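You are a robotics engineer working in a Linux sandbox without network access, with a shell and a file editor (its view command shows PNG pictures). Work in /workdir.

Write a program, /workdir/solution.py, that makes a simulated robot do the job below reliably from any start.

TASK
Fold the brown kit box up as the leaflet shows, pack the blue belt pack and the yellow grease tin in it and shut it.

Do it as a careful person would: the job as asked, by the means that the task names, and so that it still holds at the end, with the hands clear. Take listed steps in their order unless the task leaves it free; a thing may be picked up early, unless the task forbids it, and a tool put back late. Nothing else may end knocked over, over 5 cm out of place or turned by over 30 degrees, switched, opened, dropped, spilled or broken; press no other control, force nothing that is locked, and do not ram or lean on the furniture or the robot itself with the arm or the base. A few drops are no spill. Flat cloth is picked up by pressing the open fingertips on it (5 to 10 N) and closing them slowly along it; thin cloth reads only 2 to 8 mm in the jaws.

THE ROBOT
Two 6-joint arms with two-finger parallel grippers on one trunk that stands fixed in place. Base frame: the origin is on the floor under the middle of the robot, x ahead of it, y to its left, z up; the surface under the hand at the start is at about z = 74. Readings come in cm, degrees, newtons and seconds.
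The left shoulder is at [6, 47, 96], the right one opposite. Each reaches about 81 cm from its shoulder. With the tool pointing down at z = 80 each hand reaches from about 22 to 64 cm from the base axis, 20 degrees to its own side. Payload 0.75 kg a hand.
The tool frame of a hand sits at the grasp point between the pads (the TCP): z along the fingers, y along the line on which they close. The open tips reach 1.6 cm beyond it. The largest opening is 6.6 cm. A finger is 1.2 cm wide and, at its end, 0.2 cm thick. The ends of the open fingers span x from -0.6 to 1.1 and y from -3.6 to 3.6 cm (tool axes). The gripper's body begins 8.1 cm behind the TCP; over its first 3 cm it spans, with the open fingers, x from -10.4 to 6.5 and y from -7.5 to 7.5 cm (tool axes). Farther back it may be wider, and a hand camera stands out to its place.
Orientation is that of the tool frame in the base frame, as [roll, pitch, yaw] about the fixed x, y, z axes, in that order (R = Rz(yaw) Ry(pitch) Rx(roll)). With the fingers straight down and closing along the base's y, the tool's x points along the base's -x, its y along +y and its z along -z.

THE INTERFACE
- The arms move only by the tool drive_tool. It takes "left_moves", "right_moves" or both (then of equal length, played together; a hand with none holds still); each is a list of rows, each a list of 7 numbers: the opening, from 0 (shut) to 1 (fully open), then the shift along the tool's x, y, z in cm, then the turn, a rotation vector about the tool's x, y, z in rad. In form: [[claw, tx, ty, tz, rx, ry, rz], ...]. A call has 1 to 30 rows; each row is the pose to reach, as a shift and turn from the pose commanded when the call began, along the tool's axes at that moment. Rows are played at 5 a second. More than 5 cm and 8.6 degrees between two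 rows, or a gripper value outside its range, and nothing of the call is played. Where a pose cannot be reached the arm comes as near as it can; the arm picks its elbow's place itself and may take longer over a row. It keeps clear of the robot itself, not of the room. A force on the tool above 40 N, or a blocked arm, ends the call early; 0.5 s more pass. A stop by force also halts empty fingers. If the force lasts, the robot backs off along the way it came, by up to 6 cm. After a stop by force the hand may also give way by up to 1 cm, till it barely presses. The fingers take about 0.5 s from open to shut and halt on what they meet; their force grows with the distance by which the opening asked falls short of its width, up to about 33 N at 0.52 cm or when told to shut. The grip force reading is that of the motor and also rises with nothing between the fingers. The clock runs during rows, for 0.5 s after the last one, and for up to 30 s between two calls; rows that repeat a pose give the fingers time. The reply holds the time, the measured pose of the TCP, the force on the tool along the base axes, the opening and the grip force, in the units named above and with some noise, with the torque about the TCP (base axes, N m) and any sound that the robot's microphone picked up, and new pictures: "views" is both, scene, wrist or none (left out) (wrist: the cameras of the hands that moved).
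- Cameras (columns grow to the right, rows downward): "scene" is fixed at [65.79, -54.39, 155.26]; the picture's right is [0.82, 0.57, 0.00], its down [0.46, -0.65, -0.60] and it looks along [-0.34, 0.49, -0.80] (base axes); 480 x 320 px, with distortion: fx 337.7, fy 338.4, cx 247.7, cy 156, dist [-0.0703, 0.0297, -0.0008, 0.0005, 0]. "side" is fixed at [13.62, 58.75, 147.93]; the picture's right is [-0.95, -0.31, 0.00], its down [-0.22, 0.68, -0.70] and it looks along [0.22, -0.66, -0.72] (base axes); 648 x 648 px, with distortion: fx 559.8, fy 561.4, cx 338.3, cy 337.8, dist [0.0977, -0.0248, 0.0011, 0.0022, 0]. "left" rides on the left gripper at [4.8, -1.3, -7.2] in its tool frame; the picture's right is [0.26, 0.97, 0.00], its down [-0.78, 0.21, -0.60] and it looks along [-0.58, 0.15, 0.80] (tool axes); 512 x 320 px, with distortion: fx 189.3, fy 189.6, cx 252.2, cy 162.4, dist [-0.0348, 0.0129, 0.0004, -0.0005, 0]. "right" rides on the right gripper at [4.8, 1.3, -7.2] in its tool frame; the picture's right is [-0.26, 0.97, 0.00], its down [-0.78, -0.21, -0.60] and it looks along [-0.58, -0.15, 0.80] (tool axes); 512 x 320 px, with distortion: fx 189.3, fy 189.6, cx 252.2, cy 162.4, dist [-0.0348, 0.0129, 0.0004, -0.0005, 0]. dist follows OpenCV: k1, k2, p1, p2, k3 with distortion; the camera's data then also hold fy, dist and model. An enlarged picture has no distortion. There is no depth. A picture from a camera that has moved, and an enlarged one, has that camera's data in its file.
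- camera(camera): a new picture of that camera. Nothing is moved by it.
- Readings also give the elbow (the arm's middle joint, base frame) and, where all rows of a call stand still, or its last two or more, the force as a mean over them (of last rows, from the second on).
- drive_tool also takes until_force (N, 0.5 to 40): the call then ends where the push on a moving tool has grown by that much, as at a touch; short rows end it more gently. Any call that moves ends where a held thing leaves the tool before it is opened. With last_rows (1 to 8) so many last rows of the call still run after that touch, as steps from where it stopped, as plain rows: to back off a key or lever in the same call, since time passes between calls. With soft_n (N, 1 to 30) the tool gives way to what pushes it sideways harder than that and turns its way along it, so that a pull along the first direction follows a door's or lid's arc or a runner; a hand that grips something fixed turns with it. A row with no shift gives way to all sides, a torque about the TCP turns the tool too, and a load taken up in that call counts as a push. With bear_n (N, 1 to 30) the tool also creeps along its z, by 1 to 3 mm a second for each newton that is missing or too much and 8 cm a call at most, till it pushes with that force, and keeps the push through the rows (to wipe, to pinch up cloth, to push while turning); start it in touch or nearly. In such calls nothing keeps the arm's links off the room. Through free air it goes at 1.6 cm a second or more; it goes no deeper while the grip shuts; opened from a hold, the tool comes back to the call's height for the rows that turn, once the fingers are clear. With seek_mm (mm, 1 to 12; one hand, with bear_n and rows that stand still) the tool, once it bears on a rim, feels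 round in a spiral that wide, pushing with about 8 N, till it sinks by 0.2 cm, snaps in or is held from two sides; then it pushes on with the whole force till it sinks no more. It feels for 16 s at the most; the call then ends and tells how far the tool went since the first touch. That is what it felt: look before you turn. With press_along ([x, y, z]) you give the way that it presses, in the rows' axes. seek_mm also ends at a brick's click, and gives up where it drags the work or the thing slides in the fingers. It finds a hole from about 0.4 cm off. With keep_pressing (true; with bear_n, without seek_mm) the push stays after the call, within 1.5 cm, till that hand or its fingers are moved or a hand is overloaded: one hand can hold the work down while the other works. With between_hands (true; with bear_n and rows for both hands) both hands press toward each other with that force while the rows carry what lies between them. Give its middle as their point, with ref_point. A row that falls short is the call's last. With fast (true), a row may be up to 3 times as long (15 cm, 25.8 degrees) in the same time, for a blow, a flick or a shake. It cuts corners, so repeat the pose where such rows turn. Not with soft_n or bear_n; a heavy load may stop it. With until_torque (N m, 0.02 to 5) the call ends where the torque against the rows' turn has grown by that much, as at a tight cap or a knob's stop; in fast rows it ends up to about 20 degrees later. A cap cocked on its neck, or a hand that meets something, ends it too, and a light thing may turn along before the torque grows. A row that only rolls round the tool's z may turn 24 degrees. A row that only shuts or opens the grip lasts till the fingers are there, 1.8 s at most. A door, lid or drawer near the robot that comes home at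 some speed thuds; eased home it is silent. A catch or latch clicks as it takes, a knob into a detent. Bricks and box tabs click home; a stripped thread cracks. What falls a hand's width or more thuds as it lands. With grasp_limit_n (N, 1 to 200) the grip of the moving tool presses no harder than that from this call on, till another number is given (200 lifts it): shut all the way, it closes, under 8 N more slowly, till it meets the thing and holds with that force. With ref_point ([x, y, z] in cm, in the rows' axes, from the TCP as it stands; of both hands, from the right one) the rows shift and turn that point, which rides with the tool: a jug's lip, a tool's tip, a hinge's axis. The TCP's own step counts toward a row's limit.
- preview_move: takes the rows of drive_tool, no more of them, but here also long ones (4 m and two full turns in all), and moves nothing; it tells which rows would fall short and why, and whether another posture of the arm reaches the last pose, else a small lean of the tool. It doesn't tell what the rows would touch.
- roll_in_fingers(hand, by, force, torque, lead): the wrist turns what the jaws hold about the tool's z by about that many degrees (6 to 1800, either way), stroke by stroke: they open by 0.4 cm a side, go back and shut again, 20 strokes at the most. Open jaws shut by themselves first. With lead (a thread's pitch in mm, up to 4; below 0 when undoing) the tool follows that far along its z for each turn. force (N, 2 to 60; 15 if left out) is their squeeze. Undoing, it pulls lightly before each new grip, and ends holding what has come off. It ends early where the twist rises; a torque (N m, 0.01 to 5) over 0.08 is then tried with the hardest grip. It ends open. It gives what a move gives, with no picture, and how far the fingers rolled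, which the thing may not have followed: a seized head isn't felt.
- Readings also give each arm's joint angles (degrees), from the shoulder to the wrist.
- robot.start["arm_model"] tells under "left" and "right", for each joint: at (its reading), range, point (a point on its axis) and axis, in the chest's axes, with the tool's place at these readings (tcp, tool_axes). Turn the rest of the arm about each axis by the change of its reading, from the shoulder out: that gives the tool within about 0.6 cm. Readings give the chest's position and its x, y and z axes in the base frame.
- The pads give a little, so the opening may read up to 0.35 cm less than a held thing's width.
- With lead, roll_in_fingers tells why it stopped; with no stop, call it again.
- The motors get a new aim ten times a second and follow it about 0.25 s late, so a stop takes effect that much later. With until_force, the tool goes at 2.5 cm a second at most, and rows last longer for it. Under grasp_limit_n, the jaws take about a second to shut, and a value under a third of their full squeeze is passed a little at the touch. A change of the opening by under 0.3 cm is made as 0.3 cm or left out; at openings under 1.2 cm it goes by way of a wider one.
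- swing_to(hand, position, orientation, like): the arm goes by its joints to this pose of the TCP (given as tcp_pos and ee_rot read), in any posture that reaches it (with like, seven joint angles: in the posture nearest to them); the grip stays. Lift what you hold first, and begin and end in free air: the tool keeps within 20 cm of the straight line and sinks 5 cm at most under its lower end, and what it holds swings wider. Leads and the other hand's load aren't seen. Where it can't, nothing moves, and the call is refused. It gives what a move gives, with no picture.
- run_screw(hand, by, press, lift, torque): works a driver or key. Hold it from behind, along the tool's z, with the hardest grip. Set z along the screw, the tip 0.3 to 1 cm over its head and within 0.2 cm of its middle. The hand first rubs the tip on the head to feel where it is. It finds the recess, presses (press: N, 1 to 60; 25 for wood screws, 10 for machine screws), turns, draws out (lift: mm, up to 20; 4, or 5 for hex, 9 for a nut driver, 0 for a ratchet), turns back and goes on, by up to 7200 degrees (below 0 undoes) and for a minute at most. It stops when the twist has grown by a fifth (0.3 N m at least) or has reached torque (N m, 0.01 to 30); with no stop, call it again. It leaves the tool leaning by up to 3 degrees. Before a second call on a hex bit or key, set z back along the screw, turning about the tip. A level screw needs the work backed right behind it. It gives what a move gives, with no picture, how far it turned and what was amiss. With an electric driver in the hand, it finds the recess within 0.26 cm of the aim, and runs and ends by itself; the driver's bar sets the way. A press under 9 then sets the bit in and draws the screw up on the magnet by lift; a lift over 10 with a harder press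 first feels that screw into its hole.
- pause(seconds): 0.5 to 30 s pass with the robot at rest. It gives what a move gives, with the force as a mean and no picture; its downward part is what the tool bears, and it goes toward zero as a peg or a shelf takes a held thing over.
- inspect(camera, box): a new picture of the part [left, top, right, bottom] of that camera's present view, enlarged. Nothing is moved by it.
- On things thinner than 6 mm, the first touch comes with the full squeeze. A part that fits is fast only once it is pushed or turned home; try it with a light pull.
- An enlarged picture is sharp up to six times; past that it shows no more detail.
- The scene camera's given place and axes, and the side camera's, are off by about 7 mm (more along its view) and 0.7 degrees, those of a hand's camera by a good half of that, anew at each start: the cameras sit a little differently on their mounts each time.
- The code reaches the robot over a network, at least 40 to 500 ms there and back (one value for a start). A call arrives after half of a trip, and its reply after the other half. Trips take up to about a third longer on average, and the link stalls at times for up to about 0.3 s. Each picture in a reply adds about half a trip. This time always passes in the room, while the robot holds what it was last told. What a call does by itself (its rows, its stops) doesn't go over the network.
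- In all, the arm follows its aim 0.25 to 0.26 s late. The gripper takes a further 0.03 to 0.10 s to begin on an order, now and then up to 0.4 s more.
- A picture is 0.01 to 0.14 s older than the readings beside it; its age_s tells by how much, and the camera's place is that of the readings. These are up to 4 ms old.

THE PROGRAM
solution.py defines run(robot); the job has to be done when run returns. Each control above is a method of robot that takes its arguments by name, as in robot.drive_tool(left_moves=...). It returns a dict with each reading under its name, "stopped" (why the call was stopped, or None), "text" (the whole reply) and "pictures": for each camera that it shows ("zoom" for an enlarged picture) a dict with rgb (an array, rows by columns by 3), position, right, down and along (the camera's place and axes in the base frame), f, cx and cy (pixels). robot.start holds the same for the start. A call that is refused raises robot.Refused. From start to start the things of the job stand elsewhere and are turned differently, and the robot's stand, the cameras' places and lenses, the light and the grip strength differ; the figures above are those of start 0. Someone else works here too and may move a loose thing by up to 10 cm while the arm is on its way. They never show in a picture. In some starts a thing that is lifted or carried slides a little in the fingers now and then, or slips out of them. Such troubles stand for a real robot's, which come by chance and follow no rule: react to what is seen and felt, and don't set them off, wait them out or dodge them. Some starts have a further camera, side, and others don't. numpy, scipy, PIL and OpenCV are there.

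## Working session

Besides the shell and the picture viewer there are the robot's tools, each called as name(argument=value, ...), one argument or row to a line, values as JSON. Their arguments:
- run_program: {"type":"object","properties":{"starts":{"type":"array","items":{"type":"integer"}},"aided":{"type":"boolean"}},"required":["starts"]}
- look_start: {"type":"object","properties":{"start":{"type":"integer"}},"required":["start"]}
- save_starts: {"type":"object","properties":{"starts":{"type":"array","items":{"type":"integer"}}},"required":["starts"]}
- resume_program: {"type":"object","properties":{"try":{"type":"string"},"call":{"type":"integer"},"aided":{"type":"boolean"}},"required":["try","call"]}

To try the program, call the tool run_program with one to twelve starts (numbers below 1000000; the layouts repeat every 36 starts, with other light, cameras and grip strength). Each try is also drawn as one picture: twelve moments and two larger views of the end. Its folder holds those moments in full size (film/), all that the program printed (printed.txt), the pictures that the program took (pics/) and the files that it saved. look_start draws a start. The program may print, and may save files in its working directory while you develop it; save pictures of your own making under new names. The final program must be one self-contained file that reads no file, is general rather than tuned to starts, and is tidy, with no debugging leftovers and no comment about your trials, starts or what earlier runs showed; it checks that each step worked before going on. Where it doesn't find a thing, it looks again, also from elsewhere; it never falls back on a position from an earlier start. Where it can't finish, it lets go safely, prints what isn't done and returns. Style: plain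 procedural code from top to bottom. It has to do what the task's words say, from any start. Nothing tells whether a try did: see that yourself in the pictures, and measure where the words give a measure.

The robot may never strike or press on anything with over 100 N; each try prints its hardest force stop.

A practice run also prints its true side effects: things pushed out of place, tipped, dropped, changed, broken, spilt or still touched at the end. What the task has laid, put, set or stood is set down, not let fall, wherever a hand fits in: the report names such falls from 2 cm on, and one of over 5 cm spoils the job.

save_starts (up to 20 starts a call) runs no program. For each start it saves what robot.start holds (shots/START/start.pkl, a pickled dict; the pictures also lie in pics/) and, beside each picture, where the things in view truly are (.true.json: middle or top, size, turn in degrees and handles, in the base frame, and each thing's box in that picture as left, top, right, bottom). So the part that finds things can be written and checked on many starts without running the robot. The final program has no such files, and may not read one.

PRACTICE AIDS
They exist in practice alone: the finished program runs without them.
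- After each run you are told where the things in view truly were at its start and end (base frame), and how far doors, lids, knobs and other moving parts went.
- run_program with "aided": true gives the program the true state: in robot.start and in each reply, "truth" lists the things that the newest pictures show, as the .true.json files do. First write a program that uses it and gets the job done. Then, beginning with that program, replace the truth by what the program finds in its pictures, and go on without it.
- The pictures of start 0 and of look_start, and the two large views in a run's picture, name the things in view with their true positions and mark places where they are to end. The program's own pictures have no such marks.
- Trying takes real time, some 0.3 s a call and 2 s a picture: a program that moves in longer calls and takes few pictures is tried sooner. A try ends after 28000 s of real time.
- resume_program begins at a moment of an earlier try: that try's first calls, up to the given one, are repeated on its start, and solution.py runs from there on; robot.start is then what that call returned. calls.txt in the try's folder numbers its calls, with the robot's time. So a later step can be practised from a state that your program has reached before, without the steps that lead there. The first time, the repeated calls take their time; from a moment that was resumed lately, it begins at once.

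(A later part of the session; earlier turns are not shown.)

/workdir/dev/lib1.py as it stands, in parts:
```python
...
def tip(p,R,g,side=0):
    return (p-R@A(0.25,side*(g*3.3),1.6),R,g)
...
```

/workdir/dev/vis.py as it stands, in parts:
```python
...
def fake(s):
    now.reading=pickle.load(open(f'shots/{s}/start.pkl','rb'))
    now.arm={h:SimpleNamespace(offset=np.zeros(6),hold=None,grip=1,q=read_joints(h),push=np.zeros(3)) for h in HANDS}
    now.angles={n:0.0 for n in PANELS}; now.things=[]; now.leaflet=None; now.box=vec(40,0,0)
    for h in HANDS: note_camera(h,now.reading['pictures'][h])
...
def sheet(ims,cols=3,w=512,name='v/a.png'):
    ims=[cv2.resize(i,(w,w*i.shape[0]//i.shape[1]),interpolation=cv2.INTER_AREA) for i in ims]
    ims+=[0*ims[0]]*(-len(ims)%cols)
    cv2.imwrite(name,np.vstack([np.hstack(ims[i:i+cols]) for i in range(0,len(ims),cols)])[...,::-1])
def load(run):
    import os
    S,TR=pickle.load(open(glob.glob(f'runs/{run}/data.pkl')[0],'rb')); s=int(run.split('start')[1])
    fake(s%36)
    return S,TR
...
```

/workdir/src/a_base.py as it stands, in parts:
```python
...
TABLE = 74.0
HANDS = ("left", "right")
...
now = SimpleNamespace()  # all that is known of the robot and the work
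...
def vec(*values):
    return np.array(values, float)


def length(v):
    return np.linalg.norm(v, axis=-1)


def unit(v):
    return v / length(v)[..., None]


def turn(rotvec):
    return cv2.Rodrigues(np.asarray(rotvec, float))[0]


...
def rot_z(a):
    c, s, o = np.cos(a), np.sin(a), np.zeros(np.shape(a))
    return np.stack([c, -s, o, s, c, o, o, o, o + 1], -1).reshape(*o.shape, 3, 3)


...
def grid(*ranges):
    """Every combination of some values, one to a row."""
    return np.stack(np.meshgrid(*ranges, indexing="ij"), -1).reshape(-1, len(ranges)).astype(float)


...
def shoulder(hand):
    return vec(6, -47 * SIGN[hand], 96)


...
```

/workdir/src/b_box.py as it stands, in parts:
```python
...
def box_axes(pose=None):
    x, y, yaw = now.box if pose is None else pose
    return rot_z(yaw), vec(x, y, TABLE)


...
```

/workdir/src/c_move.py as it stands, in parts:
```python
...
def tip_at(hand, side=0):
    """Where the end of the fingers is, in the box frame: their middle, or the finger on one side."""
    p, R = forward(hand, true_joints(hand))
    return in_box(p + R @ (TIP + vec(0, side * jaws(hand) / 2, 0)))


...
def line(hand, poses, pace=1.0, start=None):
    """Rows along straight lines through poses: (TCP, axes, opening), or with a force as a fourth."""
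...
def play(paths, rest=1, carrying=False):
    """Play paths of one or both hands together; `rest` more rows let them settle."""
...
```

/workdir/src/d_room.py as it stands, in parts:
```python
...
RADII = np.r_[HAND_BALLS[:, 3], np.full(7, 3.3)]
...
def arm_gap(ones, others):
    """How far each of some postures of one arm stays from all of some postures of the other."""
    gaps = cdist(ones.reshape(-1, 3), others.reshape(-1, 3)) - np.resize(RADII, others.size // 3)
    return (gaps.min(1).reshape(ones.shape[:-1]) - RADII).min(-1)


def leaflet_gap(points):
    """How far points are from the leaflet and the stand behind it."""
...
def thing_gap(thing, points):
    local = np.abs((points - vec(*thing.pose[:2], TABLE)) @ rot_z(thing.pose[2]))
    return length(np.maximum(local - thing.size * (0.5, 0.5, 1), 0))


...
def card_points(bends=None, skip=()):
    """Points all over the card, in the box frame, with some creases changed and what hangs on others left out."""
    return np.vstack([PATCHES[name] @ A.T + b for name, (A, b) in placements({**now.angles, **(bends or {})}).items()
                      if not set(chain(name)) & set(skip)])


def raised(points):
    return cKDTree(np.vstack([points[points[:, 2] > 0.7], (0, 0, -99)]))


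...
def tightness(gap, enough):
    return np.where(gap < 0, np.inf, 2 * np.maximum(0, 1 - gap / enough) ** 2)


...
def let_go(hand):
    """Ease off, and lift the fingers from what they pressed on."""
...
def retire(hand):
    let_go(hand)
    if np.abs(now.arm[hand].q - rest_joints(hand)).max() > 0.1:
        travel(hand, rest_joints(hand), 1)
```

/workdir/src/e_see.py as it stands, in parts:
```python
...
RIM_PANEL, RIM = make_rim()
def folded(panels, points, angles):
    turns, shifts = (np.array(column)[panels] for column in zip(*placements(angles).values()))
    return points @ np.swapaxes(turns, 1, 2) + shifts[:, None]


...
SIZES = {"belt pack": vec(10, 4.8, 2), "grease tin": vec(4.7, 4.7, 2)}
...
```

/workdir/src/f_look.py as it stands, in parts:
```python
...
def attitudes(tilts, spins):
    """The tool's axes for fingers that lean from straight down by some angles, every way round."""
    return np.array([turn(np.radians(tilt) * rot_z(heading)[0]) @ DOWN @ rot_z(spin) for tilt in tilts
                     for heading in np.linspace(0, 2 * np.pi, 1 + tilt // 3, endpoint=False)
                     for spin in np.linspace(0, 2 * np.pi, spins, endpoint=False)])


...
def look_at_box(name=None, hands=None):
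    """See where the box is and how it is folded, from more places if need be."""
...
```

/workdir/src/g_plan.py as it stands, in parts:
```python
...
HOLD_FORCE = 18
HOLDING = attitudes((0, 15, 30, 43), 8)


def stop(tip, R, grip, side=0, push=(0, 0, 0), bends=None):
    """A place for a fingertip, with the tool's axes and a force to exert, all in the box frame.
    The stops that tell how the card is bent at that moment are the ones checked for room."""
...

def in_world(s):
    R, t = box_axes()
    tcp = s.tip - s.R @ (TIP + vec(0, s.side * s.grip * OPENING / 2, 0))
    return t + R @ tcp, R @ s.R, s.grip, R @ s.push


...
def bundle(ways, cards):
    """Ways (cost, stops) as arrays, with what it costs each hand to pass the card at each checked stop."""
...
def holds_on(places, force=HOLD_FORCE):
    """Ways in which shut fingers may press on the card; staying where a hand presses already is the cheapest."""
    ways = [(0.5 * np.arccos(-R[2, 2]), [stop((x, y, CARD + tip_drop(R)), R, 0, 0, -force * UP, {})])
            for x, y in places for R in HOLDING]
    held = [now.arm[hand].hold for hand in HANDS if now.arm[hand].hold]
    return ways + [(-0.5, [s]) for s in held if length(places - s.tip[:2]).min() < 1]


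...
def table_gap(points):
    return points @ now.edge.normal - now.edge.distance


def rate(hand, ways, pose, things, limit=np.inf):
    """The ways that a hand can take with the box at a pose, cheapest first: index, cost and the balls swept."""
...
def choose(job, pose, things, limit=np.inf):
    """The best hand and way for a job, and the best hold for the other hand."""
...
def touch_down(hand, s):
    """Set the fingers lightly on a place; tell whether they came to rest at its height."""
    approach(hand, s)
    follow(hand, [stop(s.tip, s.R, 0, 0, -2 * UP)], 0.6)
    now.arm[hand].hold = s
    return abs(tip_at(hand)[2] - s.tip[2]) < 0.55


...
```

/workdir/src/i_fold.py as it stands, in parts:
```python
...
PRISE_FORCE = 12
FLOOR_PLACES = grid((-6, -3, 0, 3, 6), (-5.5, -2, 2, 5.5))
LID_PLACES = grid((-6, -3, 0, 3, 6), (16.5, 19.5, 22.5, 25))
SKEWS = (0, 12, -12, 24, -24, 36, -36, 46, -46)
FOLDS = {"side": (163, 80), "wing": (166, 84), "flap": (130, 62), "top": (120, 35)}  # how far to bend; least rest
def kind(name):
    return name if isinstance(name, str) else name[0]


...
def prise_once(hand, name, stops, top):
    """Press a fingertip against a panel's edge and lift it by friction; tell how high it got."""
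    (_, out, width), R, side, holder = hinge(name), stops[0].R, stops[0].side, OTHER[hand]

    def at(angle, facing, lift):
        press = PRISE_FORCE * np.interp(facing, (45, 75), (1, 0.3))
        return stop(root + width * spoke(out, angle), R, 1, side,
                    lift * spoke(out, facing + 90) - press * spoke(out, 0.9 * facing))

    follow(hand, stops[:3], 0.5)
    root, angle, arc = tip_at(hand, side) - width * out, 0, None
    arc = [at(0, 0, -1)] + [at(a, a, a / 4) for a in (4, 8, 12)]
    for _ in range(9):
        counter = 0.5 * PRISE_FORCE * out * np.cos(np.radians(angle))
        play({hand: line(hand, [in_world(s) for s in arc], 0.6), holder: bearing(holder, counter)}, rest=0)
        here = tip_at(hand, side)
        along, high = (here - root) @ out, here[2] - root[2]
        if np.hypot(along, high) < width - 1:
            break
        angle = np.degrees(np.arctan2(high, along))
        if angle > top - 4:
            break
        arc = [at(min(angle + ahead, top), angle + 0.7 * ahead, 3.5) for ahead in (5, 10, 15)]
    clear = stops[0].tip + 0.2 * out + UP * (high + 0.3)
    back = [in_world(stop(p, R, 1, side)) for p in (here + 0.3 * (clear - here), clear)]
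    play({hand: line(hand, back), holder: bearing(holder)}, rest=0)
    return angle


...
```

View /workdir/start0/pics/000_scene.png

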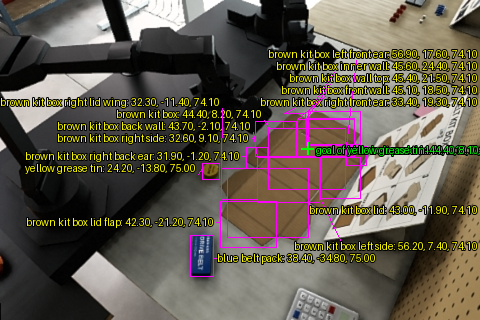

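```bash
cd /workdir && python3 -c "
import pickle,numpy as np
np.set_printoptions(precision=1,suppress=True,linewidth=200)
L=pickle.load(open('v/layouts.pkl','rb'))
for s in sorted(L):
    l=L[s]; f=lambda p:'(%.0f,%.0f,%.0f)'%(p[0],p[1],np.degrees(p[2]))
    print(s,f(l['box']),f(l['leaflet']),[f(t) for t in l['things']])
"; ls runs | tail -8; ls runs/045_start25; cat runs/045_start25/log.txt
```

```text
0 (44,8,176) (62,6,-85) ['(38,-35,-54)', '(24,-14,-62)']
1 (40,12,7) (58,8,-86) ['(24,-26,13)', '(43,-13,-49)']
2 (26,1,20) (57,-5,-77) ['(38,-39,-76)', '(33,-27,11)']
3 (39,2,22) (66,9,-92) ['(40,-28,-62)', '(59,-23,170)']
4 (36,4,-33) (63,2,-88) ['(29,-40,-84)', '(51,-38,-98)']
5 (32,-2,-26) (55,-6,-94) ['(30,-29,138)', '(43,-32,33)']
6 (39,19,6) (65,12,-93) ['(32,-28,122)', '(45,-15,48)']
7 (36,14,-154) (63,17,-79) ['(32,-37,-64)', '(40,-26,-74)']
8 (42,5,9) (63,19,-95) ['(31,-28,-57)', '(44,-32,-87)']
9 (36,12,47) (48,38,-49) ['(52,-18,48)', '(59,-9,153)']
10 (39,17,-6) (66,17,-94) ['(40,-25,-156)', '(37,-9,170)']
11 (28,11,14) (51,37,-44) ['(52,-1,-88)', '(54,22,-114)']
12 (34,7,-30) (64,6,-92) ['(45,-22,-167)', '(23,-32,97)']
13 (34,7,34) (57,4,-97) ['(26,-27,-145)', '(45,-16,-74)']
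14 (38,10,-19) (62,8,-88) ['(42,-18,74)', '(27,-22,164)']
15 (43,5,-3) (73,11,-93) ['(53,-20,-176)', '(51,-31,-117)']
16 (45,4,-4) (63,6,-99) ['(35,-30,-5)', '(52,-40,-64)']
17 (33,4,17) (56,5,-101) ['(42,-27,36)', '(26,-25,34)']
18 (34,13,31) (48,25,-46) ['(57,-14,172)', '(58,7,-154)']
19 (38,5,-9) (57,3,-102) ['(34,-28,93)', '(45,-23,-48)']
20 (41,4,-29) (68,-10,-87) ['(39,-22,-156)', '(51,-36,73)']
21 (44,-1,17) (63,4,-84) ['(27,-40,162)', '(38,-25,99)']
22 (32,0,-10) (53,15,-87) ['(28,-29,70)', '(52,-18,13)']
23 (36,3,11) (61,6,-89) ['(40,-36,58)', '(56,-21,-32)']
24 (36,1,-33) (66,9,-92) ['(42,-27,-16)', '(26,-27,-48)']
25 (39,0,5) (65,-2,-86) ['(40,-23,-13)', '(43,-33,32)']
26 (43,9,-33) (73,13,-95) ['(61,-28,-174)', '(59,-9,162)']
27 (31,18,56) (63,34,-47) ['(54,-19,-51)', '(51,-6,-143)']
28 (39,17,-175) (69,12,-82) ['(40,-25,94)', '(48,-22,-57)']
29 (35,11,45) (67,10,-89) ['(35,-21,-135)', '(29,-33,97)']
30 (44,2,-1) (60,5,-99) ['(49,-26,-175)', '(23,-26,32)']
31 (41,-1,-21) (70,-5,-98) ['(45,-31,81)', '(56,-17,0)']
32 (35,1,15) (58,1,-96) ['(35,-37,112)', '(40,-22,121)']
33 (44,14,6) (74,-0,-93) ['(49,-23,117)', '(62,-9,-140)']
34 (46,3,0) (70,9,-80) ['(34,-30,-52)', '(47,-26,177)']
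35 (41,1,10) (61,12,-89) ['(34,-35,-49)', '(22,-21,154)']
044_start2
044_start28
044_start3
044_start9
045_start18
045_start2
045_start25
045_start33
calls.txt
data.pkl
film
film.png
log.txt
pics
printed.txt
solution.py
   32 cal 8 box [40.06  0.71  5.84] ([39.1, 0.1], 5.0, 0) (array([ 0.2,  0.7, -0.7, -3.3,  0.5,  2.9]), array([ 0.4 , -0.23, -0.19])) (array([ 0.3,  0.7, -1.3,  0.2, -1.2,  0.8]), array([ 0.1 ,  0.13, -0.02])) spread [1.27 0.71 0.51]
  111 cal 20 box [39.59  0.61  5.87] ([39.1, 0.1], 5.0, 0) (array([ 0.4,  0.5, -0.4, -3.2,  0.6,  3.2]), array([ 0.42, -0.19, -0.3 ])) (array([ 0.6,  0.1, -0.5,  0.2, -1.5,  0.9]), array([0.19, 0.08, 0.07])) spread [0.14 0.21 0.19]
  111 cal 20 box [39.59  0.61  5.88] ([39.1, 0.1], 5.0, 0) (array([ 0.4,  0.5, -0.4, -3.2,  0.6,  3.2]), array([ 0.41, -0.19, -0.3 ])) (array([ 0.6,  0.1, -0.5,  0.2, -1.5,  0.9]), array([0.19, 0.08, 0.08])) spread [0.09 0.09 0.15]
  111 [('belt pack', array([ 41.21, -22.84, 166.85]), np.float64(0.48225885254979967)), ('grease tin', array([ 43.78, -32.45,  10.39]), np.float64(0.40709328597256217))] [([40.2, -23.3, 75.0], -13.0), ([42.7, -32.7, 75.0], 32.0)]
  111 [63.63 -0.11 74.  ] -85.80000000000003 0.7425805393018221 namespace(normal=array([ 1.  , -0.01,  0.  ]), distance=np.float64(20.731150476541284), merit=np.float64(0.1388979141336307)) 12.590345961
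  122 left True [39.61  0.65  5.8 ]
  127 left True [39.62  0.57  5.79]
  135 right True [39.61  0.61  5.79]
  140 right True [39.67  0.59  5.76]
```

```bash
cd /workdir && cat > src/h_shift.py <<'EOF'

# ---------------------------------------------------------------- sliding the box

DRAG_FORCE = 11
EASY = 2.6  # for a plan that costs more, the box is first slid to a better place
SPAN = vec(1, 1, 22)  # how far the card's ends go for each change of its pose


def slide_is_clear(rim, goal, things):
    """Whether the card gets to a pose without nearing the leaflet, a loose thing or the table's edge."""
    def gaps(pose):
        R, t = box_axes(pose)
        points = rim @ R.T + t
        return vec(leaflet_gap(points).min(), table_gap(t) - 8, *(thing_gap(thing, points).min() for thing in things))

    allowed = np.minimum(gaps(now.box) - 0.2, 1.3)
    return all((gaps(pose) >= allowed).all() for pose in np.linspace(goal, now.box, 8)[:-1])


def best_pose(jobs, things):
    """The pose within a straight slide at which the first job can be done and the next ones are easiest."""
    square = np.pi * np.round(now.box[2] / np.pi)
    poses = grid(range(27, 49, 3), range(-16, 17, 4), square + np.radians(np.arange(-48, 49, 12)))
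    efforts = length((poses - now.box) * SPAN) / 20
    rim = folded(RIM_PANEL, RIM, now.angles)[::2, 0]
    best = SimpleNamespace(cost=np.inf, pose=None)
    for total, pose in zip(np.sort(efforts), poses[np.argsort(efforts)]):
        if total >= best.cost or not slide_is_clear(rim, pose, things):
            continue
        first = choose(jobs[0], pose, things, min(2 * EASY, 1 + (best.cost - total) / 2))
        total += 2 * max(0, first.cost - 1) if first.hand else np.inf
        for job in jobs[1:]:
            if total < best.cost:
                total += max(0, choose(job, pose, things, EASY).cost - 1) * 0.6
        if total < best.cost:
            best = SimpleNamespace(cost=total, pose=pose, plan=first)
    return best


def drag_holds(goal):
    """Places far apart at which both hands can press on the card all the way to a pose, or None."""
    places = [places for name, places in (("floor", FLOOR_PLACES), ("back", LID_PLACES), ("front", FRONT_PLACES))
              if now.angles[name] < 8 and not (name == "floor" and now.packed)]
    if not places:
        return None
    ways = bundle(holds_on(np.vstack(places), DRAG_FORCE), [(raised(card_points()),)])
    options = []
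    for hand in HANDS:
        costs = np.full((3, len(ways.stops)), np.inf)
        swept = np.zeros((3, len(ways.stops), len(RADII), 3))
        for k, pose in enumerate(np.linspace(now.box, goal, 3)):
            index, costs_there, swept_there = rate(hand, ways, pose, now.things, 3)
            costs[k, index], swept[k, index] = costs_there, swept_there[:, 0]
        index = np.argsort(costs.max(0))[:400]
        options.append((index, costs.max(0)[index], swept[:, index]))
    (lefts, left_costs, left_swept), (rights, right_costs, right_swept) = options
    best = 8, None
    for k, left in enumerate(lefts):
        total = left_costs[k] + right_costs + 25 / (length(ways.tip[rights, 0] - ways.tip[left, 0]) + 0.1)
        near = np.flatnonzero(total < best[0])
        if len(near):
            gaps = np.min([arm_gap(ones[near], other[k]) for ones, other in zip(right_swept, left_swept)], 0)
            total = total[near] + tightness(gaps - 1.5, 3)
            if total.min() < best[0]:
                best = total.min(), {"left": ways.stops[left][0], "right": ways.stops[rights[near[total.argmin()]]][0]}
    return best[1]


def drag(holds, goal):
    """Press on the card with both hands and slide it to a pose."""
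    for hand in HANDS:
        retire(hand)
    if all(touch_down(hand, s) for hand, s in holds.items()):
        poses = np.linspace(now.box, goal, int(length((goal - now.box) * SPAN) / 0.8) + 2)
        paths = {}
        for hand, s in holds.items():
            places = [in_world(s, pose) for pose in poses]
            ahead = 0.45 * DRAG_FORCE * unit(places[-1][0] - places[0][0] + 1e-6)
            paths[hand] = line(hand, places[:1] + [(p, R, grip, push + ahead) for p, R, grip, push in places])
        play(paths, rest=2)
        now.box = goal
    for hand in HANDS:
        let_go(hand)
    look_at_box()


def slide_box(goal):
    """Slide the box to a pose, in as many legs as it takes."""
    for hand in HANDS:
        let_go(hand)
    for _ in range(6):
        far = length((goal - now.box) * SPAN)
        if far < 1.8:
            return
        legs = (now.box + (goal - now.box) * share * min(1, 18 / far) for share in (1, 0.5, 0.25))
        holds, leg = next(((holds, leg) for leg in legs for holds in [drag_holds(leg)] if holds), (None, None))
        if not holds:
            return
        drag(holds, leg)
EOF
python3 - <<'EOF'
import re
p='/workdir/src/g_plan.py'; s=open(p).read()
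s=s.replace('''def in_world(s):
    R, t = box_axes()''','''def in_world(s, pose=None):
    R, t = box_axes(pose)''')
s=s.replace('''HOLDING = attitudes((0, 15, 30, 43), 8)
''','''HOLDING = attitudes((0, 15, 30, 43), 8)
FLOOR_PLACES = grid((-6, -3, 0, 3, 6), (-5.5, -2, 2, 5.5))
LID_PLACES = grid((-6, -3, 0, 3, 6), (16.5, 19.5, 22.5, 25))
FRONT_PLACES = grid((-6, 0, 6), (-10.3,))
''')
open(p,'w').write(s)
p='/workdir/src/i_fold.py'; s=open(p).read()
s=s.replace('''FLOOR_PLACES = grid((-6, -3, 0, 3, 6), (-5.5, -2, 2, 5.5))
LID_PLACES = grid((-6, -3, 0, 3, 6), (16.5, 19.5, 22.5, 25))
''','')
s=s.replace("root, angle, arc = tip_at(hand, side) - width * out, 0, None","root, angle = tip_at(hand, side) - width * out, 0")
open(p,'w').write(s)
EOF
cat > dev/t22.py <<'EOF'
exec(open('dev/vis.py').read())
L=pickle.load(open('v/layouts.pkl','rb'))
MK={'side':panel_job,'ear':ear_job,'top':panel_job,'front':front_job,'wing':panel_job,'flap':panel_job,'lid':lid_job}
REST={'side':86,'ear':83,'top':51,'front':90,'wing':90,'flap':75,'lid':90}
PH=[[[('side',-1),('side',1)],[('ear',s,e) for e in(-1,1) for s in(-1,1)],['top'],['front']],[[('wing',-1),('wing',1),'flap']],[['lid']]]
def setup(s):
    fake(s); l=L[s]; now.box=vec(*l['box']); now.packed=[]
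    x,y,yaw=l['leaflet']; now.leaflet=SimpleNamespace(foot=vec(x,y,TABLE),axes=rot_z(yaw)@turn((np.radians(63),0,0)),doubt=.6)
    n=rot_z(yaw+np.pi/2)[:,0]; now.edge=SimpleNamespace(normal=n,distance=n@now.leaflet.foot-42)
    now.things=[SimpleNamespace(name=n,size=SIZES[n],pose=vec(*p)) for n,p in zip(SIZES,l['things'])]
setup(25); st=dict(now.angles); J={}
for ph in PH:
    for g in ph:
        now.angles=dict(st)
        for n in g: J[n]=MK[kind(n)](n,dict(st))
        for n in g: st[n]=REST[kind(n)]
        if 'front' in g: st.update(top=90,inner=90)
f=lambda p:'(%.0f,%.0f,%.0f)'%(p[0],p[1],np.degrees(p[2]))
sh=lambda n:n if isinstance(n,str) else n[0][0]+''.join('+-'[k<0] for k in n[1:])
if __name__=='__main__':
  for s in map(int,sys.argv[1:]):
    setup(s); out=[str(s),f(now.box)]; t0=time.time()
    for ph in PH:
        for gi,g in enumerate(ph):
            todo=list(g); lim=EASY
            while todo:
                plan=min((choose(J[n],now.box,now.things,lim) for n in todo),key=lambda p:p.cost)
                if plan.hand is None:
                    jobs=[J[n] for n in todo+sum(ph[gi+1:],[])]
                    b=best_pose(jobs,now.things)
                    if b.pose is None:
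                        b=best_pose(jobs,[]); out.append('PARK'); now.things=[]
                        if b.pose is None: out.append('FAIL '+sh(todo.pop(0))); continue
                    far=length((b.pose-now.box)*SPAN); ok=drag_holds(now.box+(b.pose-now.box)*min(1,18/max(far,1e-3))) is not None
                    now.box=b.pose; out.append('->'+f(b.pose)+('' if ok else '!')); lim=6; continue
                n=plan.job.name; todo.remove(n); now.angles[n]=REST[kind(n)]; lim=EASY
                if n=='front': now.angles.update(top=90,inner=90)
                out.append('%s:%.1f'%(sh(n),plan.cost))
    print(*out,'%.0fs'%(time.time()-t0),flush=True)
EOF
export OMP_NUM_THREADS=1 OPENBLAS_NUM_THREADS=1; (timeout 560 python3 dev/t22.py $(seq 0 2 35) > v/o1.txt 2>&1 &  timeout 560 python3 dev/t22.py $(seq 1 2 35) > v/o2.txt 2>&1; wait); cat v/o1.txt v/o2.txt | sort -n
```

```text
0 (44,8,176) ->(39,0,204) s+:1.2 s-:1.4 e+-:1.1 e++:1.2 e--:1.3 ->(36,0,204) e-+:2.2 top:0.5 front:1.3 ->(33,12,216) w+:1.6 w-:1.8 flap:1.9 ->(36,4,192) lid:1.3 11s
1 (40,12,7) s-:1.9 s+:2.3 e-+:1.3 e++:1.4 ->(33,8,12) e--:1.5 ->(33,12,36) e+-:2.8 top:0.9 front:2.1 ->(27,-8,-48) w-:2.0 w+:2.3 flap:2.5 ->(33,0,-12) lid:1.3 9s
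2 (26,1,20) s+:1.3 ->(39,0,12) s-:1.7 e-+:1.0 e--:1.2 e++:1.5 e+-:2.0 top:0.2 front:1.0 w+:1.8 flap:2.5 ->(45,-16,24) w-:1.2 ->(39,8,0) lid:1.1 9s
3 (39,2,22) s-:1.4 s+:1.5 e-+:1.0 e--:1.2 e++:1.3 ->(33,0,0) e+-:1.2 top:0.3 front:0.9 flap:2.2 ->(48,-12,36) w+:1.2 w-:1.3 ->(45,4,0) lid:1.1 6s
4 (36,4,-33) s-:1.4 s+:1.8 e+-:1.5 e-+:1.7 e++:2.1 ->(36,0,-12) e--:0.9 top:0.4 front:1.0 ->(48,-12,48) w+:0.9 w-:1.0 flap:1.8 ->(45,4,0) lid:1.1 10s
5 (32,-2,-26) s+:1.7 s-:2.3 e+-:1.3 e-+:1.8 e++:2.5 ->(36,0,-12) e--:0.9 top:0.4 front:1.0 ->(39,-12,0) w-:1.7 flap:1.7 w+:2.3 ->(42,4,0) lid:1.1 5s
6 (39,19,6) s+:2.1 ->(39,8,12) s-:1.7 e-+:1.2 e++:1.2 e--:1.7 ->(33,8,0) e+-:2.0 top:0.3 front:1.2 ->(33,-8,-36) w-:1.9 flap:2.2 w+:2.6 ->(33,-4,-12) lid:1.3 10s
7 (36,14,-154) s-:1.4 s+:2.2 e--:1.5 ->(36,12,-168) e+-:1.3 e++:2.3 ->(33,8,-204) e-+:1.7 top:0.3 front:0.6 ->(48,12,-228) w-:0.9 w+:1.0 flap:2.5 ->(45,8,-180) lid:1.8 14s
8 (42,5,9) s-:1.9 s+:2.1 e-+:1.1 e--:1.5 e++:1.6 ->(33,0,0) e+-:1.2 top:0.3 front:0.9 flap:2.2 ->(48,-12,48) w-:0.9 w+:0.9 ->(45,4,0) lid:1.1 7s
9 (36,12,47) s+:1.3 s-:2.1 e++:1.5 ->(36,4,12) e-+:1.0 e--:1.4 e+-:2.2 top:0.8 front:1.4 ->(42,-4,12) w+:1.7 flap:2.1 w-:2.4 lid:2.4 6s
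10 (39,17,-6) s+:2.4 ->(39,16,12) s-:2.1 e++:1.6 e-+:1.8 ->(39,16,-36) e--:4.1 ->(33,8,-48) e+-:1.9 ->(36,12,-36) top:0.5 ->(33,12,-24) front:1.8 ->(48,4,48) w+:1.5 ->(48,0,48) w-:2.4 flap:2.5 ->(45,8,0) lid:1.2 11s
11 (28,11,14) s+:1.8 PARK ->(39,8,12) s-:2.0 e-+:1.2 e++:1.2 e--:1.7 ->(42,0,-12) e+-:1.8 ->(42,4,12) top:0.5 front:1.1 ->(48,-4,36) w+:1.3 flap:1.9 w-:2.2 ->(42,0,12) lid:3.2 9s
12 (34,7,-30) s+:2.2 ->(39,4,-24) s-:1.3 e-+:1.2 e--:1.4 e+-:1.7 e++:2.2 top:0.3 front:1.2 ->(48,-4,48) w+:1.2 w-:1.5 flap:2.1 ->(45,4,0) lid:1.1 13s
13 (34,7,34) s+:1.3 s-:1.4 e++:1.1 e--:2.0 ->(30,4,0) e+-:1.4 ->(33,8,0) e-+:1.1 top:0.3 front:1.2 ->(42,-4,12) w+:1.7 flap:2.1 w-:2.4 lid:2.5 7s
14 (38,10,-19) s-:2.2 ->(33,8,0) s+:1.8 e++:1.1 e-+:1.1 e--:1.4 e+-:2.0 top:0.3 front:1.2 ->(48,0,48) w+:1.2 w-:2.0 flap:2.1 ->(45,4,0) lid:1.1 13s
15 (43,5,-3) ->(42,4,48) s+:1.1 s-:1.4 e++:1.5 e-+:1.8 e--:2.3 ->(42,4,-24) e+-:1.9 top:0.4 front:1.4 ->(45,-8,0) flap:2.4 ->(45,-8,0) w+:2.9 ->(45,-8,0) w-:3.6 lid:1.8 13s
16 (45,4,-4) s-:2.2 ->(36,0,-12) s+:1.8 e--:0.9 e-+:1.1 e+-:1.3 e++:1.7 top:0.4 front:1.0 ->(45,-16,24) w-:1.1 w+:1.4 flap:1.7 ->(45,0,0) lid:1.1 25s
17 (33,4,17) s+:1.4 ->(39,4,-12) s-:1.8 e-+:1.1 e--:1.3 e++:1.8 e+-:1.8 top:0.2 front:1.5 ->(39,-12,0) w-:1.7 flap:1.7 w+:1.9 ->(42,4,0) lid:1.1 10s
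18 (34,13,31) s+:2.1 s-:2.4 e++:2.0 ->(36,-4,12) e--:1.2 e-+:1.2 e+-:1.5 top:0.2 front:0.8 flap:2.0 w+:2.1 ->(45,-4,48) w-:1.7 PARK FAIL lid 7s
19 (38,5,-9) ->(39,4,-12) s-:1.7 ->(36,0,-12) s+:1.8 e--:0.9 e-+:1.1 e+-:1.3 e++:1.7 top:0.4 front:1.0 ->(39,-8,0) w+:1.9 w-:2.0 flap:2.0 lid:2.1 25s
20 (41,4,-29) s-:1.3 s+:1.7 e-+:1.3 e--:1.6 e+-:1.8 ->(36,8,0) e++:1.1 top:0.3 front:1.2 ->(48,-4,24) w+:1.6 flap:2.1 w-:2.3 ->(45,4,0) lid:1.1 5s
21 (44,-1,17) s-:1.7 s+:2.1 e--:1.3 e-+:1.6 e++:2.0 ->(33,0,0) e+-:1.2 top:0.3 front:0.9 flap:2.2 ->(48,-12,36) w-:1.1 w+:1.2 ->(45,4,0) lid:1.1 6s
22 (32,0,-10) s+:1.6 ->(33,0,36) s-:1.4 e++:1.3 e--:1.8 ->(33,0,0) e-+:1.0 e+-:1.2 top:0.3 front:0.9 flap:2.2 ->(42,-8,24) w+:1.5 w-:2.1 ->(39,8,0) lid:1.1 9s
23 (36,3,11) s+:1.7 s-:2.5 e-+:1.0 e++:1.2 e--:1.3 e+-:2.1 top:0.3 front:1.2 ->(45,-12,24) w-:1.3 w+:1.3 flap:1.7 ->(45,0,0) lid:1.1 6s
24 (36,1,-33) s+:1.3 s-:2.0 e+-:1.2 e-+:1.5 ->(36,0,-12) e--:0.9 e++:1.7 top:0.4 front:1.0 ->(33,-12,-36) w-:1.6 w+:1.8 flap:1.9 ->(36,-4,-12) lid:1.3 8s
25 (39,0,5) s-:1.7 s+:2.2 e-+:1.0 e--:1.1 e++:1.6 e+-:1.8 top:1.2 front:0.9 flap:2.5 w+:2.6 ->(48,-8,36) w-:1.5 ->(45,4,0) lid:1.1 4s
26 (43,9,-33) s+:1.9 ->(45,4,-36) s-:1.5 e-+:1.4 e+-:2.1 e--:2.3 ->(39,0,24) e++:1.3 top:0.3 front:1.2 ->(45,-16,0) flap:1.6 w-:2.2 ->(45,-16,24) w+:1.4 ->(42,4,0) lid:1.1 11s
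27 (31,18,56) s+:1.4 ->(42,16,12) s-:2.5 e++:1.8 e-+:1.8 PARK ->(42,8,24) e--:2.2 ->(36,16,24) e+-:2.9 top:1.0 ->(48,4,24) front:2.2 w+:2.6 PARK FAIL w- ->(48,4,48) flap:2.2 ->(36,16,0) lid:1.3 6s
28 (39,17,-175) s-:2.2 ->(39,8,-228) s+:1.5 e+-:1.6 e-+:1.9 ->(36,12,-204) e--:1.4 ->(39,0,-228) e++:1.4 top:0.7 front:2.3 ->(48,16,-228) w-:1.6 ->(48,16,-192) flap:1.8 w+:1.9 ->(42,12,-156) lid:2.4 10s
29 (35,11,45) s+:1.3 s-:1.5 e++:1.4 ->(36,4,-12) e--:1.2 e-+:1.2 e+-:1.6 top:0.2 front:1.2 ->(48,-8,24) w+:1.4 w-:1.9 flap:2.1 ->(45,4,0) lid:1.1 7s
30 (44,2,-1) ->(39,0,12) s-:1.5 s+:1.9 e-+:1.0 e--:1.2 e++:1.5 e+-:2.0 top:0.2 front:1.0 w+:1.8 flap:2.5 ->(42,-12,12) w-:1.4 ->(45,0,0) lid:1.1 15s
31 (41,-1,-21) s+:1.7 ->(42,0,-36) s-:1.7 e+-:1.4 e-+:1.6 e--:1.6 ->(39,4,0) e++:1.4 top:0.2 front:1.0 ->(36,-16,-24) flap:1.8 w-:1.8 w+:2.1 ->(42,4,0) lid:1.1 10s
32 (35,1,15) s+:1.6 s-:2.6 e++:1.2 e--:1.2 e-+:1.9 e+-:1.9 top:1.2 front:1.3 ->(42,-8,12) w+:1.5 flap:1.8 w-:1.8 ->(45,0,0) lid:1.1 4s
33 (44,14,6) ->(42,4,48) s+:1.1 s-:1.6 e++:1.5 e-+:1.8 e--:2.3 ->(42,16,-36) e+-:3.4 ->(42,4,-24) top:0.4 front:1.4 PARK ->(48,-16,0) flap:2.0 w-:2.5 ->(48,-16,24) w+:1.3 ->(45,0,0) lid:1.1 11s
34 (46,3,0) s-:2.2 ->(39,0,-12) s+:1.7 e--:1.0 e-+:1.1 e+-:1.5 e++:2.1 top:0.3 front:1.3 ->(48,-12,12) w+:2.0 w-:2.0 flap:2.1 ->(45,0,0) lid:1.1 11s
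35 (41,1,10) s-:1.5 s+:2.1 e-+:1.0 e--:1.2 e++:1.6 ->(36,-8,0) e+-:1.1 top:0.7 front:1.1 w+:1.6 flap:2.2 ->(45,-16,24) w-:1.1 ->(45,0,0) lid:1.1 5s
```

```bash
cd /workdir && sed -i 's/poses = grid(range(27, 49, 3), range(-16, 17, 4), square + np.radians(np.arange(-48, 49, 12)))/poses = grid(range(27, 55, 3), range(-20, 21, 4), square + np.radians(np.arange(-84, 85, 12)))/' src/h_shift.py && export OMP_NUM_THREADS=1 OPENBLAS_NUM_THREADS=1; (timeout 560 python3 dev/t22.py 9 11 18 27 33 0 7 > v/o1.txt 2>&1 &  timeout 560 python3 dev/t22.py 10 28 15 26 1 6 14 > v/o2.txt 2>&1; wait); cat v/o1.txt v/o2.txt | sort -n
cat > dev/t23.py <<'EOF'
import sys; A=sys.argv[1:]; sys.argv=sys.argv[:1]
exec(open('dev/t22.py').read())
def top(ims=None):
    im=np.full((480,480,3),255,np.uint8); P=lambda p:(int(240-4*p[1]),int(400-4*p[0]))
    R,t=box_axes()
    for p in card_points()@R.T+t: cv2.circle(im,P(p),2,(160,110,50),-1)
    for th in now.things:
        c=grid((-1,1),(-1,1),(0,))[[0,1,3,2]]*th.size/2@rot_z(th.pose[2]).T+vec(*th.pose[:2],0); cv2.fillConvexPoly(im,np.int32([P(p) for p in c]),(0,0,255) if th.size[0]>6 else (220,200,0))
    l=now.leaflet; c=vec(-21,0,0,21,0,0,21,30,0,-21,30,0).reshape(4,3)@l.axes.T+l.foot; cv2.polylines(im,[np.int32([P(p) for p in c])],True,(0,150,0),2)
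    n=now.edge.normal; a=n*now.edge.distance; d=vec(-n[1],n[0],0); cv2.line(im,P(a-80*d),P(a+80*d),(0,0,0),1)
    for h in HANDS: cv2.circle(im,P(shoulder(h)),6,(255,0,0),-1)
    for x in range(0,81,20):
        for y in range(-40,41,20): cv2.circle(im,P((x,y)),1,(0,0,0),-1)
    return im
ims=[]
for s in map(int,A): setup(s); im=top(); cv2.putText(im,str(s),(10,30),0,1,(0,0,0),2); ims.append(im)
sheet(ims,3,400)
EOF
python3 dev/t23.py 9 11 18 27 33 28
```

```text
0 (44,8,176) ->(39,0,204) s+:1.2 s-:1.4 e+-:1.1 e++:1.2 e--:1.3 ->(36,0,204) e-+:2.2 top:0.5 front:1.3 ->(33,20,204) w+:1.5 flap:1.5 w-:1.7 ->(36,4,192) lid:1.3 12s
1 (40,12,7) s-:1.9 s+:2.3 e-+:1.3 e++:1.4 ->(33,8,12) e--:1.5 ->(33,12,36) e+-:2.8 top:0.9 front:2.1 ->(45,4,84) w+:1.0 w-:1.3 ->(42,4,36) flap:2.5 ->(42,4,0) lid:1.1 14s
6 (39,19,6) s+:2.1 ->(39,8,12) s-:1.7 e-+:1.2 e++:1.2 e--:1.7 ->(33,8,0) e+-:2.0 top:0.3 front:1.2 ->(48,0,84) w-:0.9 w+:1.0 ->(51,0,48) flap:2.2 ->(45,4,0) lid:1.1 20s
7 (36,14,-154) s-:1.4 s+:2.2 e--:1.5 ->(36,12,-168) e+-:1.3 e++:2.3 ->(33,8,-204) e-+:1.7 top:0.3 front:0.6 ->(48,12,-228) w-:0.9 w+:1.0 flap:2.5 ->(45,8,-180) lid:1.8 25s
9 (36,12,47) s+:1.3 s-:2.1 e++:1.5 ->(36,4,12) e-+:1.0 e--:1.4 e+-:2.2 top:0.8 front:1.4 ->(54,8,84) w+:1.1 w-:1.4 ->(45,-4,36) flap:1.9 ->(36,4,12) lid:1.7 13s
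10 (39,17,-6) s+:2.4 ->(39,16,12) s-:2.1 e++:1.6 e-+:1.8 ->(39,16,-36) e--:4.1 ->(33,8,-48) e+-:1.9 ->(36,12,-36) top:0.5 ->(33,12,-24) front:1.8 ->(48,4,84) w+:1.0 w-:1.0 ->(48,0,36) flap:2.3 ->(48,8,0) lid:1.4 19s
11 (28,11,14) s+:1.8 ->(33,20,36) s-:2.6 e++:2.3 ->(30,12,12) e--:2.1 ->(33,16,12) e+-:2.8 ->(36,8,12) e-+:1.0 top:1.4 front:1.9 PARK ->(54,-8,36) w+:1.3 w-:1.8 flap:2.1 ->(42,0,12) lid:3.2 11s
14 (38,10,-19) s-:2.2 ->(33,8,0) s+:1.8 e++:1.1 e-+:1.1 e--:1.4 e+-:2.0 top:0.3 front:1.2 ->(48,0,84) w+:1.0 w-:1.0 ->(48,0,48) flap:2.1 ->(45,4,0) lid:1.1 21s
15 (43,5,-3) ->(42,4,48) s+:1.1 s-:1.4 e++:1.5 e-+:1.8 e--:2.3 ->(42,4,-24) e+-:1.9 top:0.4 front:1.4 ->(54,0,84) w-:0.9 w+:0.9 ->(42,-8,12) flap:1.8 ->(45,0,0) lid:1.1 20s
18 (34,13,31) s+:2.1 s-:2.4 e++:2.0 ->(36,-4,12) e--:1.2 e-+:1.2 e+-:1.5 top:0.2 front:0.8 flap:2.0 w+:2.1 ->(45,-4,48) w-:1.7 PARK FAIL lid 10s
26 (43,9,-33) s+:1.9 ->(45,4,-36) s-:1.5 e-+:1.4 e+-:2.1 e--:2.3 ->(39,0,24) e++:1.3 top:0.3 front:1.2 ->(54,8,84) w+:1.2 w-:1.4 ->(42,0,12) flap:2.5 lid:2.1 15s
27 (31,18,56) s+:1.4 ->(42,16,12) s-:2.5 e++:1.8 e-+:1.8 ->(36,16,84)! e+-:2.5 ->(36,16,84) e--:4.6 ->(36,16,24)! top:1.0 ->(39,12,24) front:3.1 PARK FAIL w- ->(54,-4,48) w+:1.2 flap:2.0 ->(42,8,12) lid:1.6 13s
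28 (39,17,-175) s-:2.2 ->(36,12,-240) s+:1.4 e+-:1.5 e--:2.1 e-+:2.1 ->(39,0,-228) e++:1.4 top:0.7 front:2.3 ->(51,0,-264) w+:0.9 w-:1.0 ->(42,20,-180) flap:1.3 ->(39,12,-156) lid:2.4 21s
33 (44,14,6) ->(42,4,48) s+:1.1 s-:1.6 e++:1.5 e-+:1.8 e--:2.3 ->(42,12,84) e+-:2.4 ->(42,8,12) top:0.5 front:1.5 ->(54,8,84) w+:1.2 w-:2.1 ->(42,-8,12) flap:1.8 ->(45,0,0) lid:1.1 17s
```

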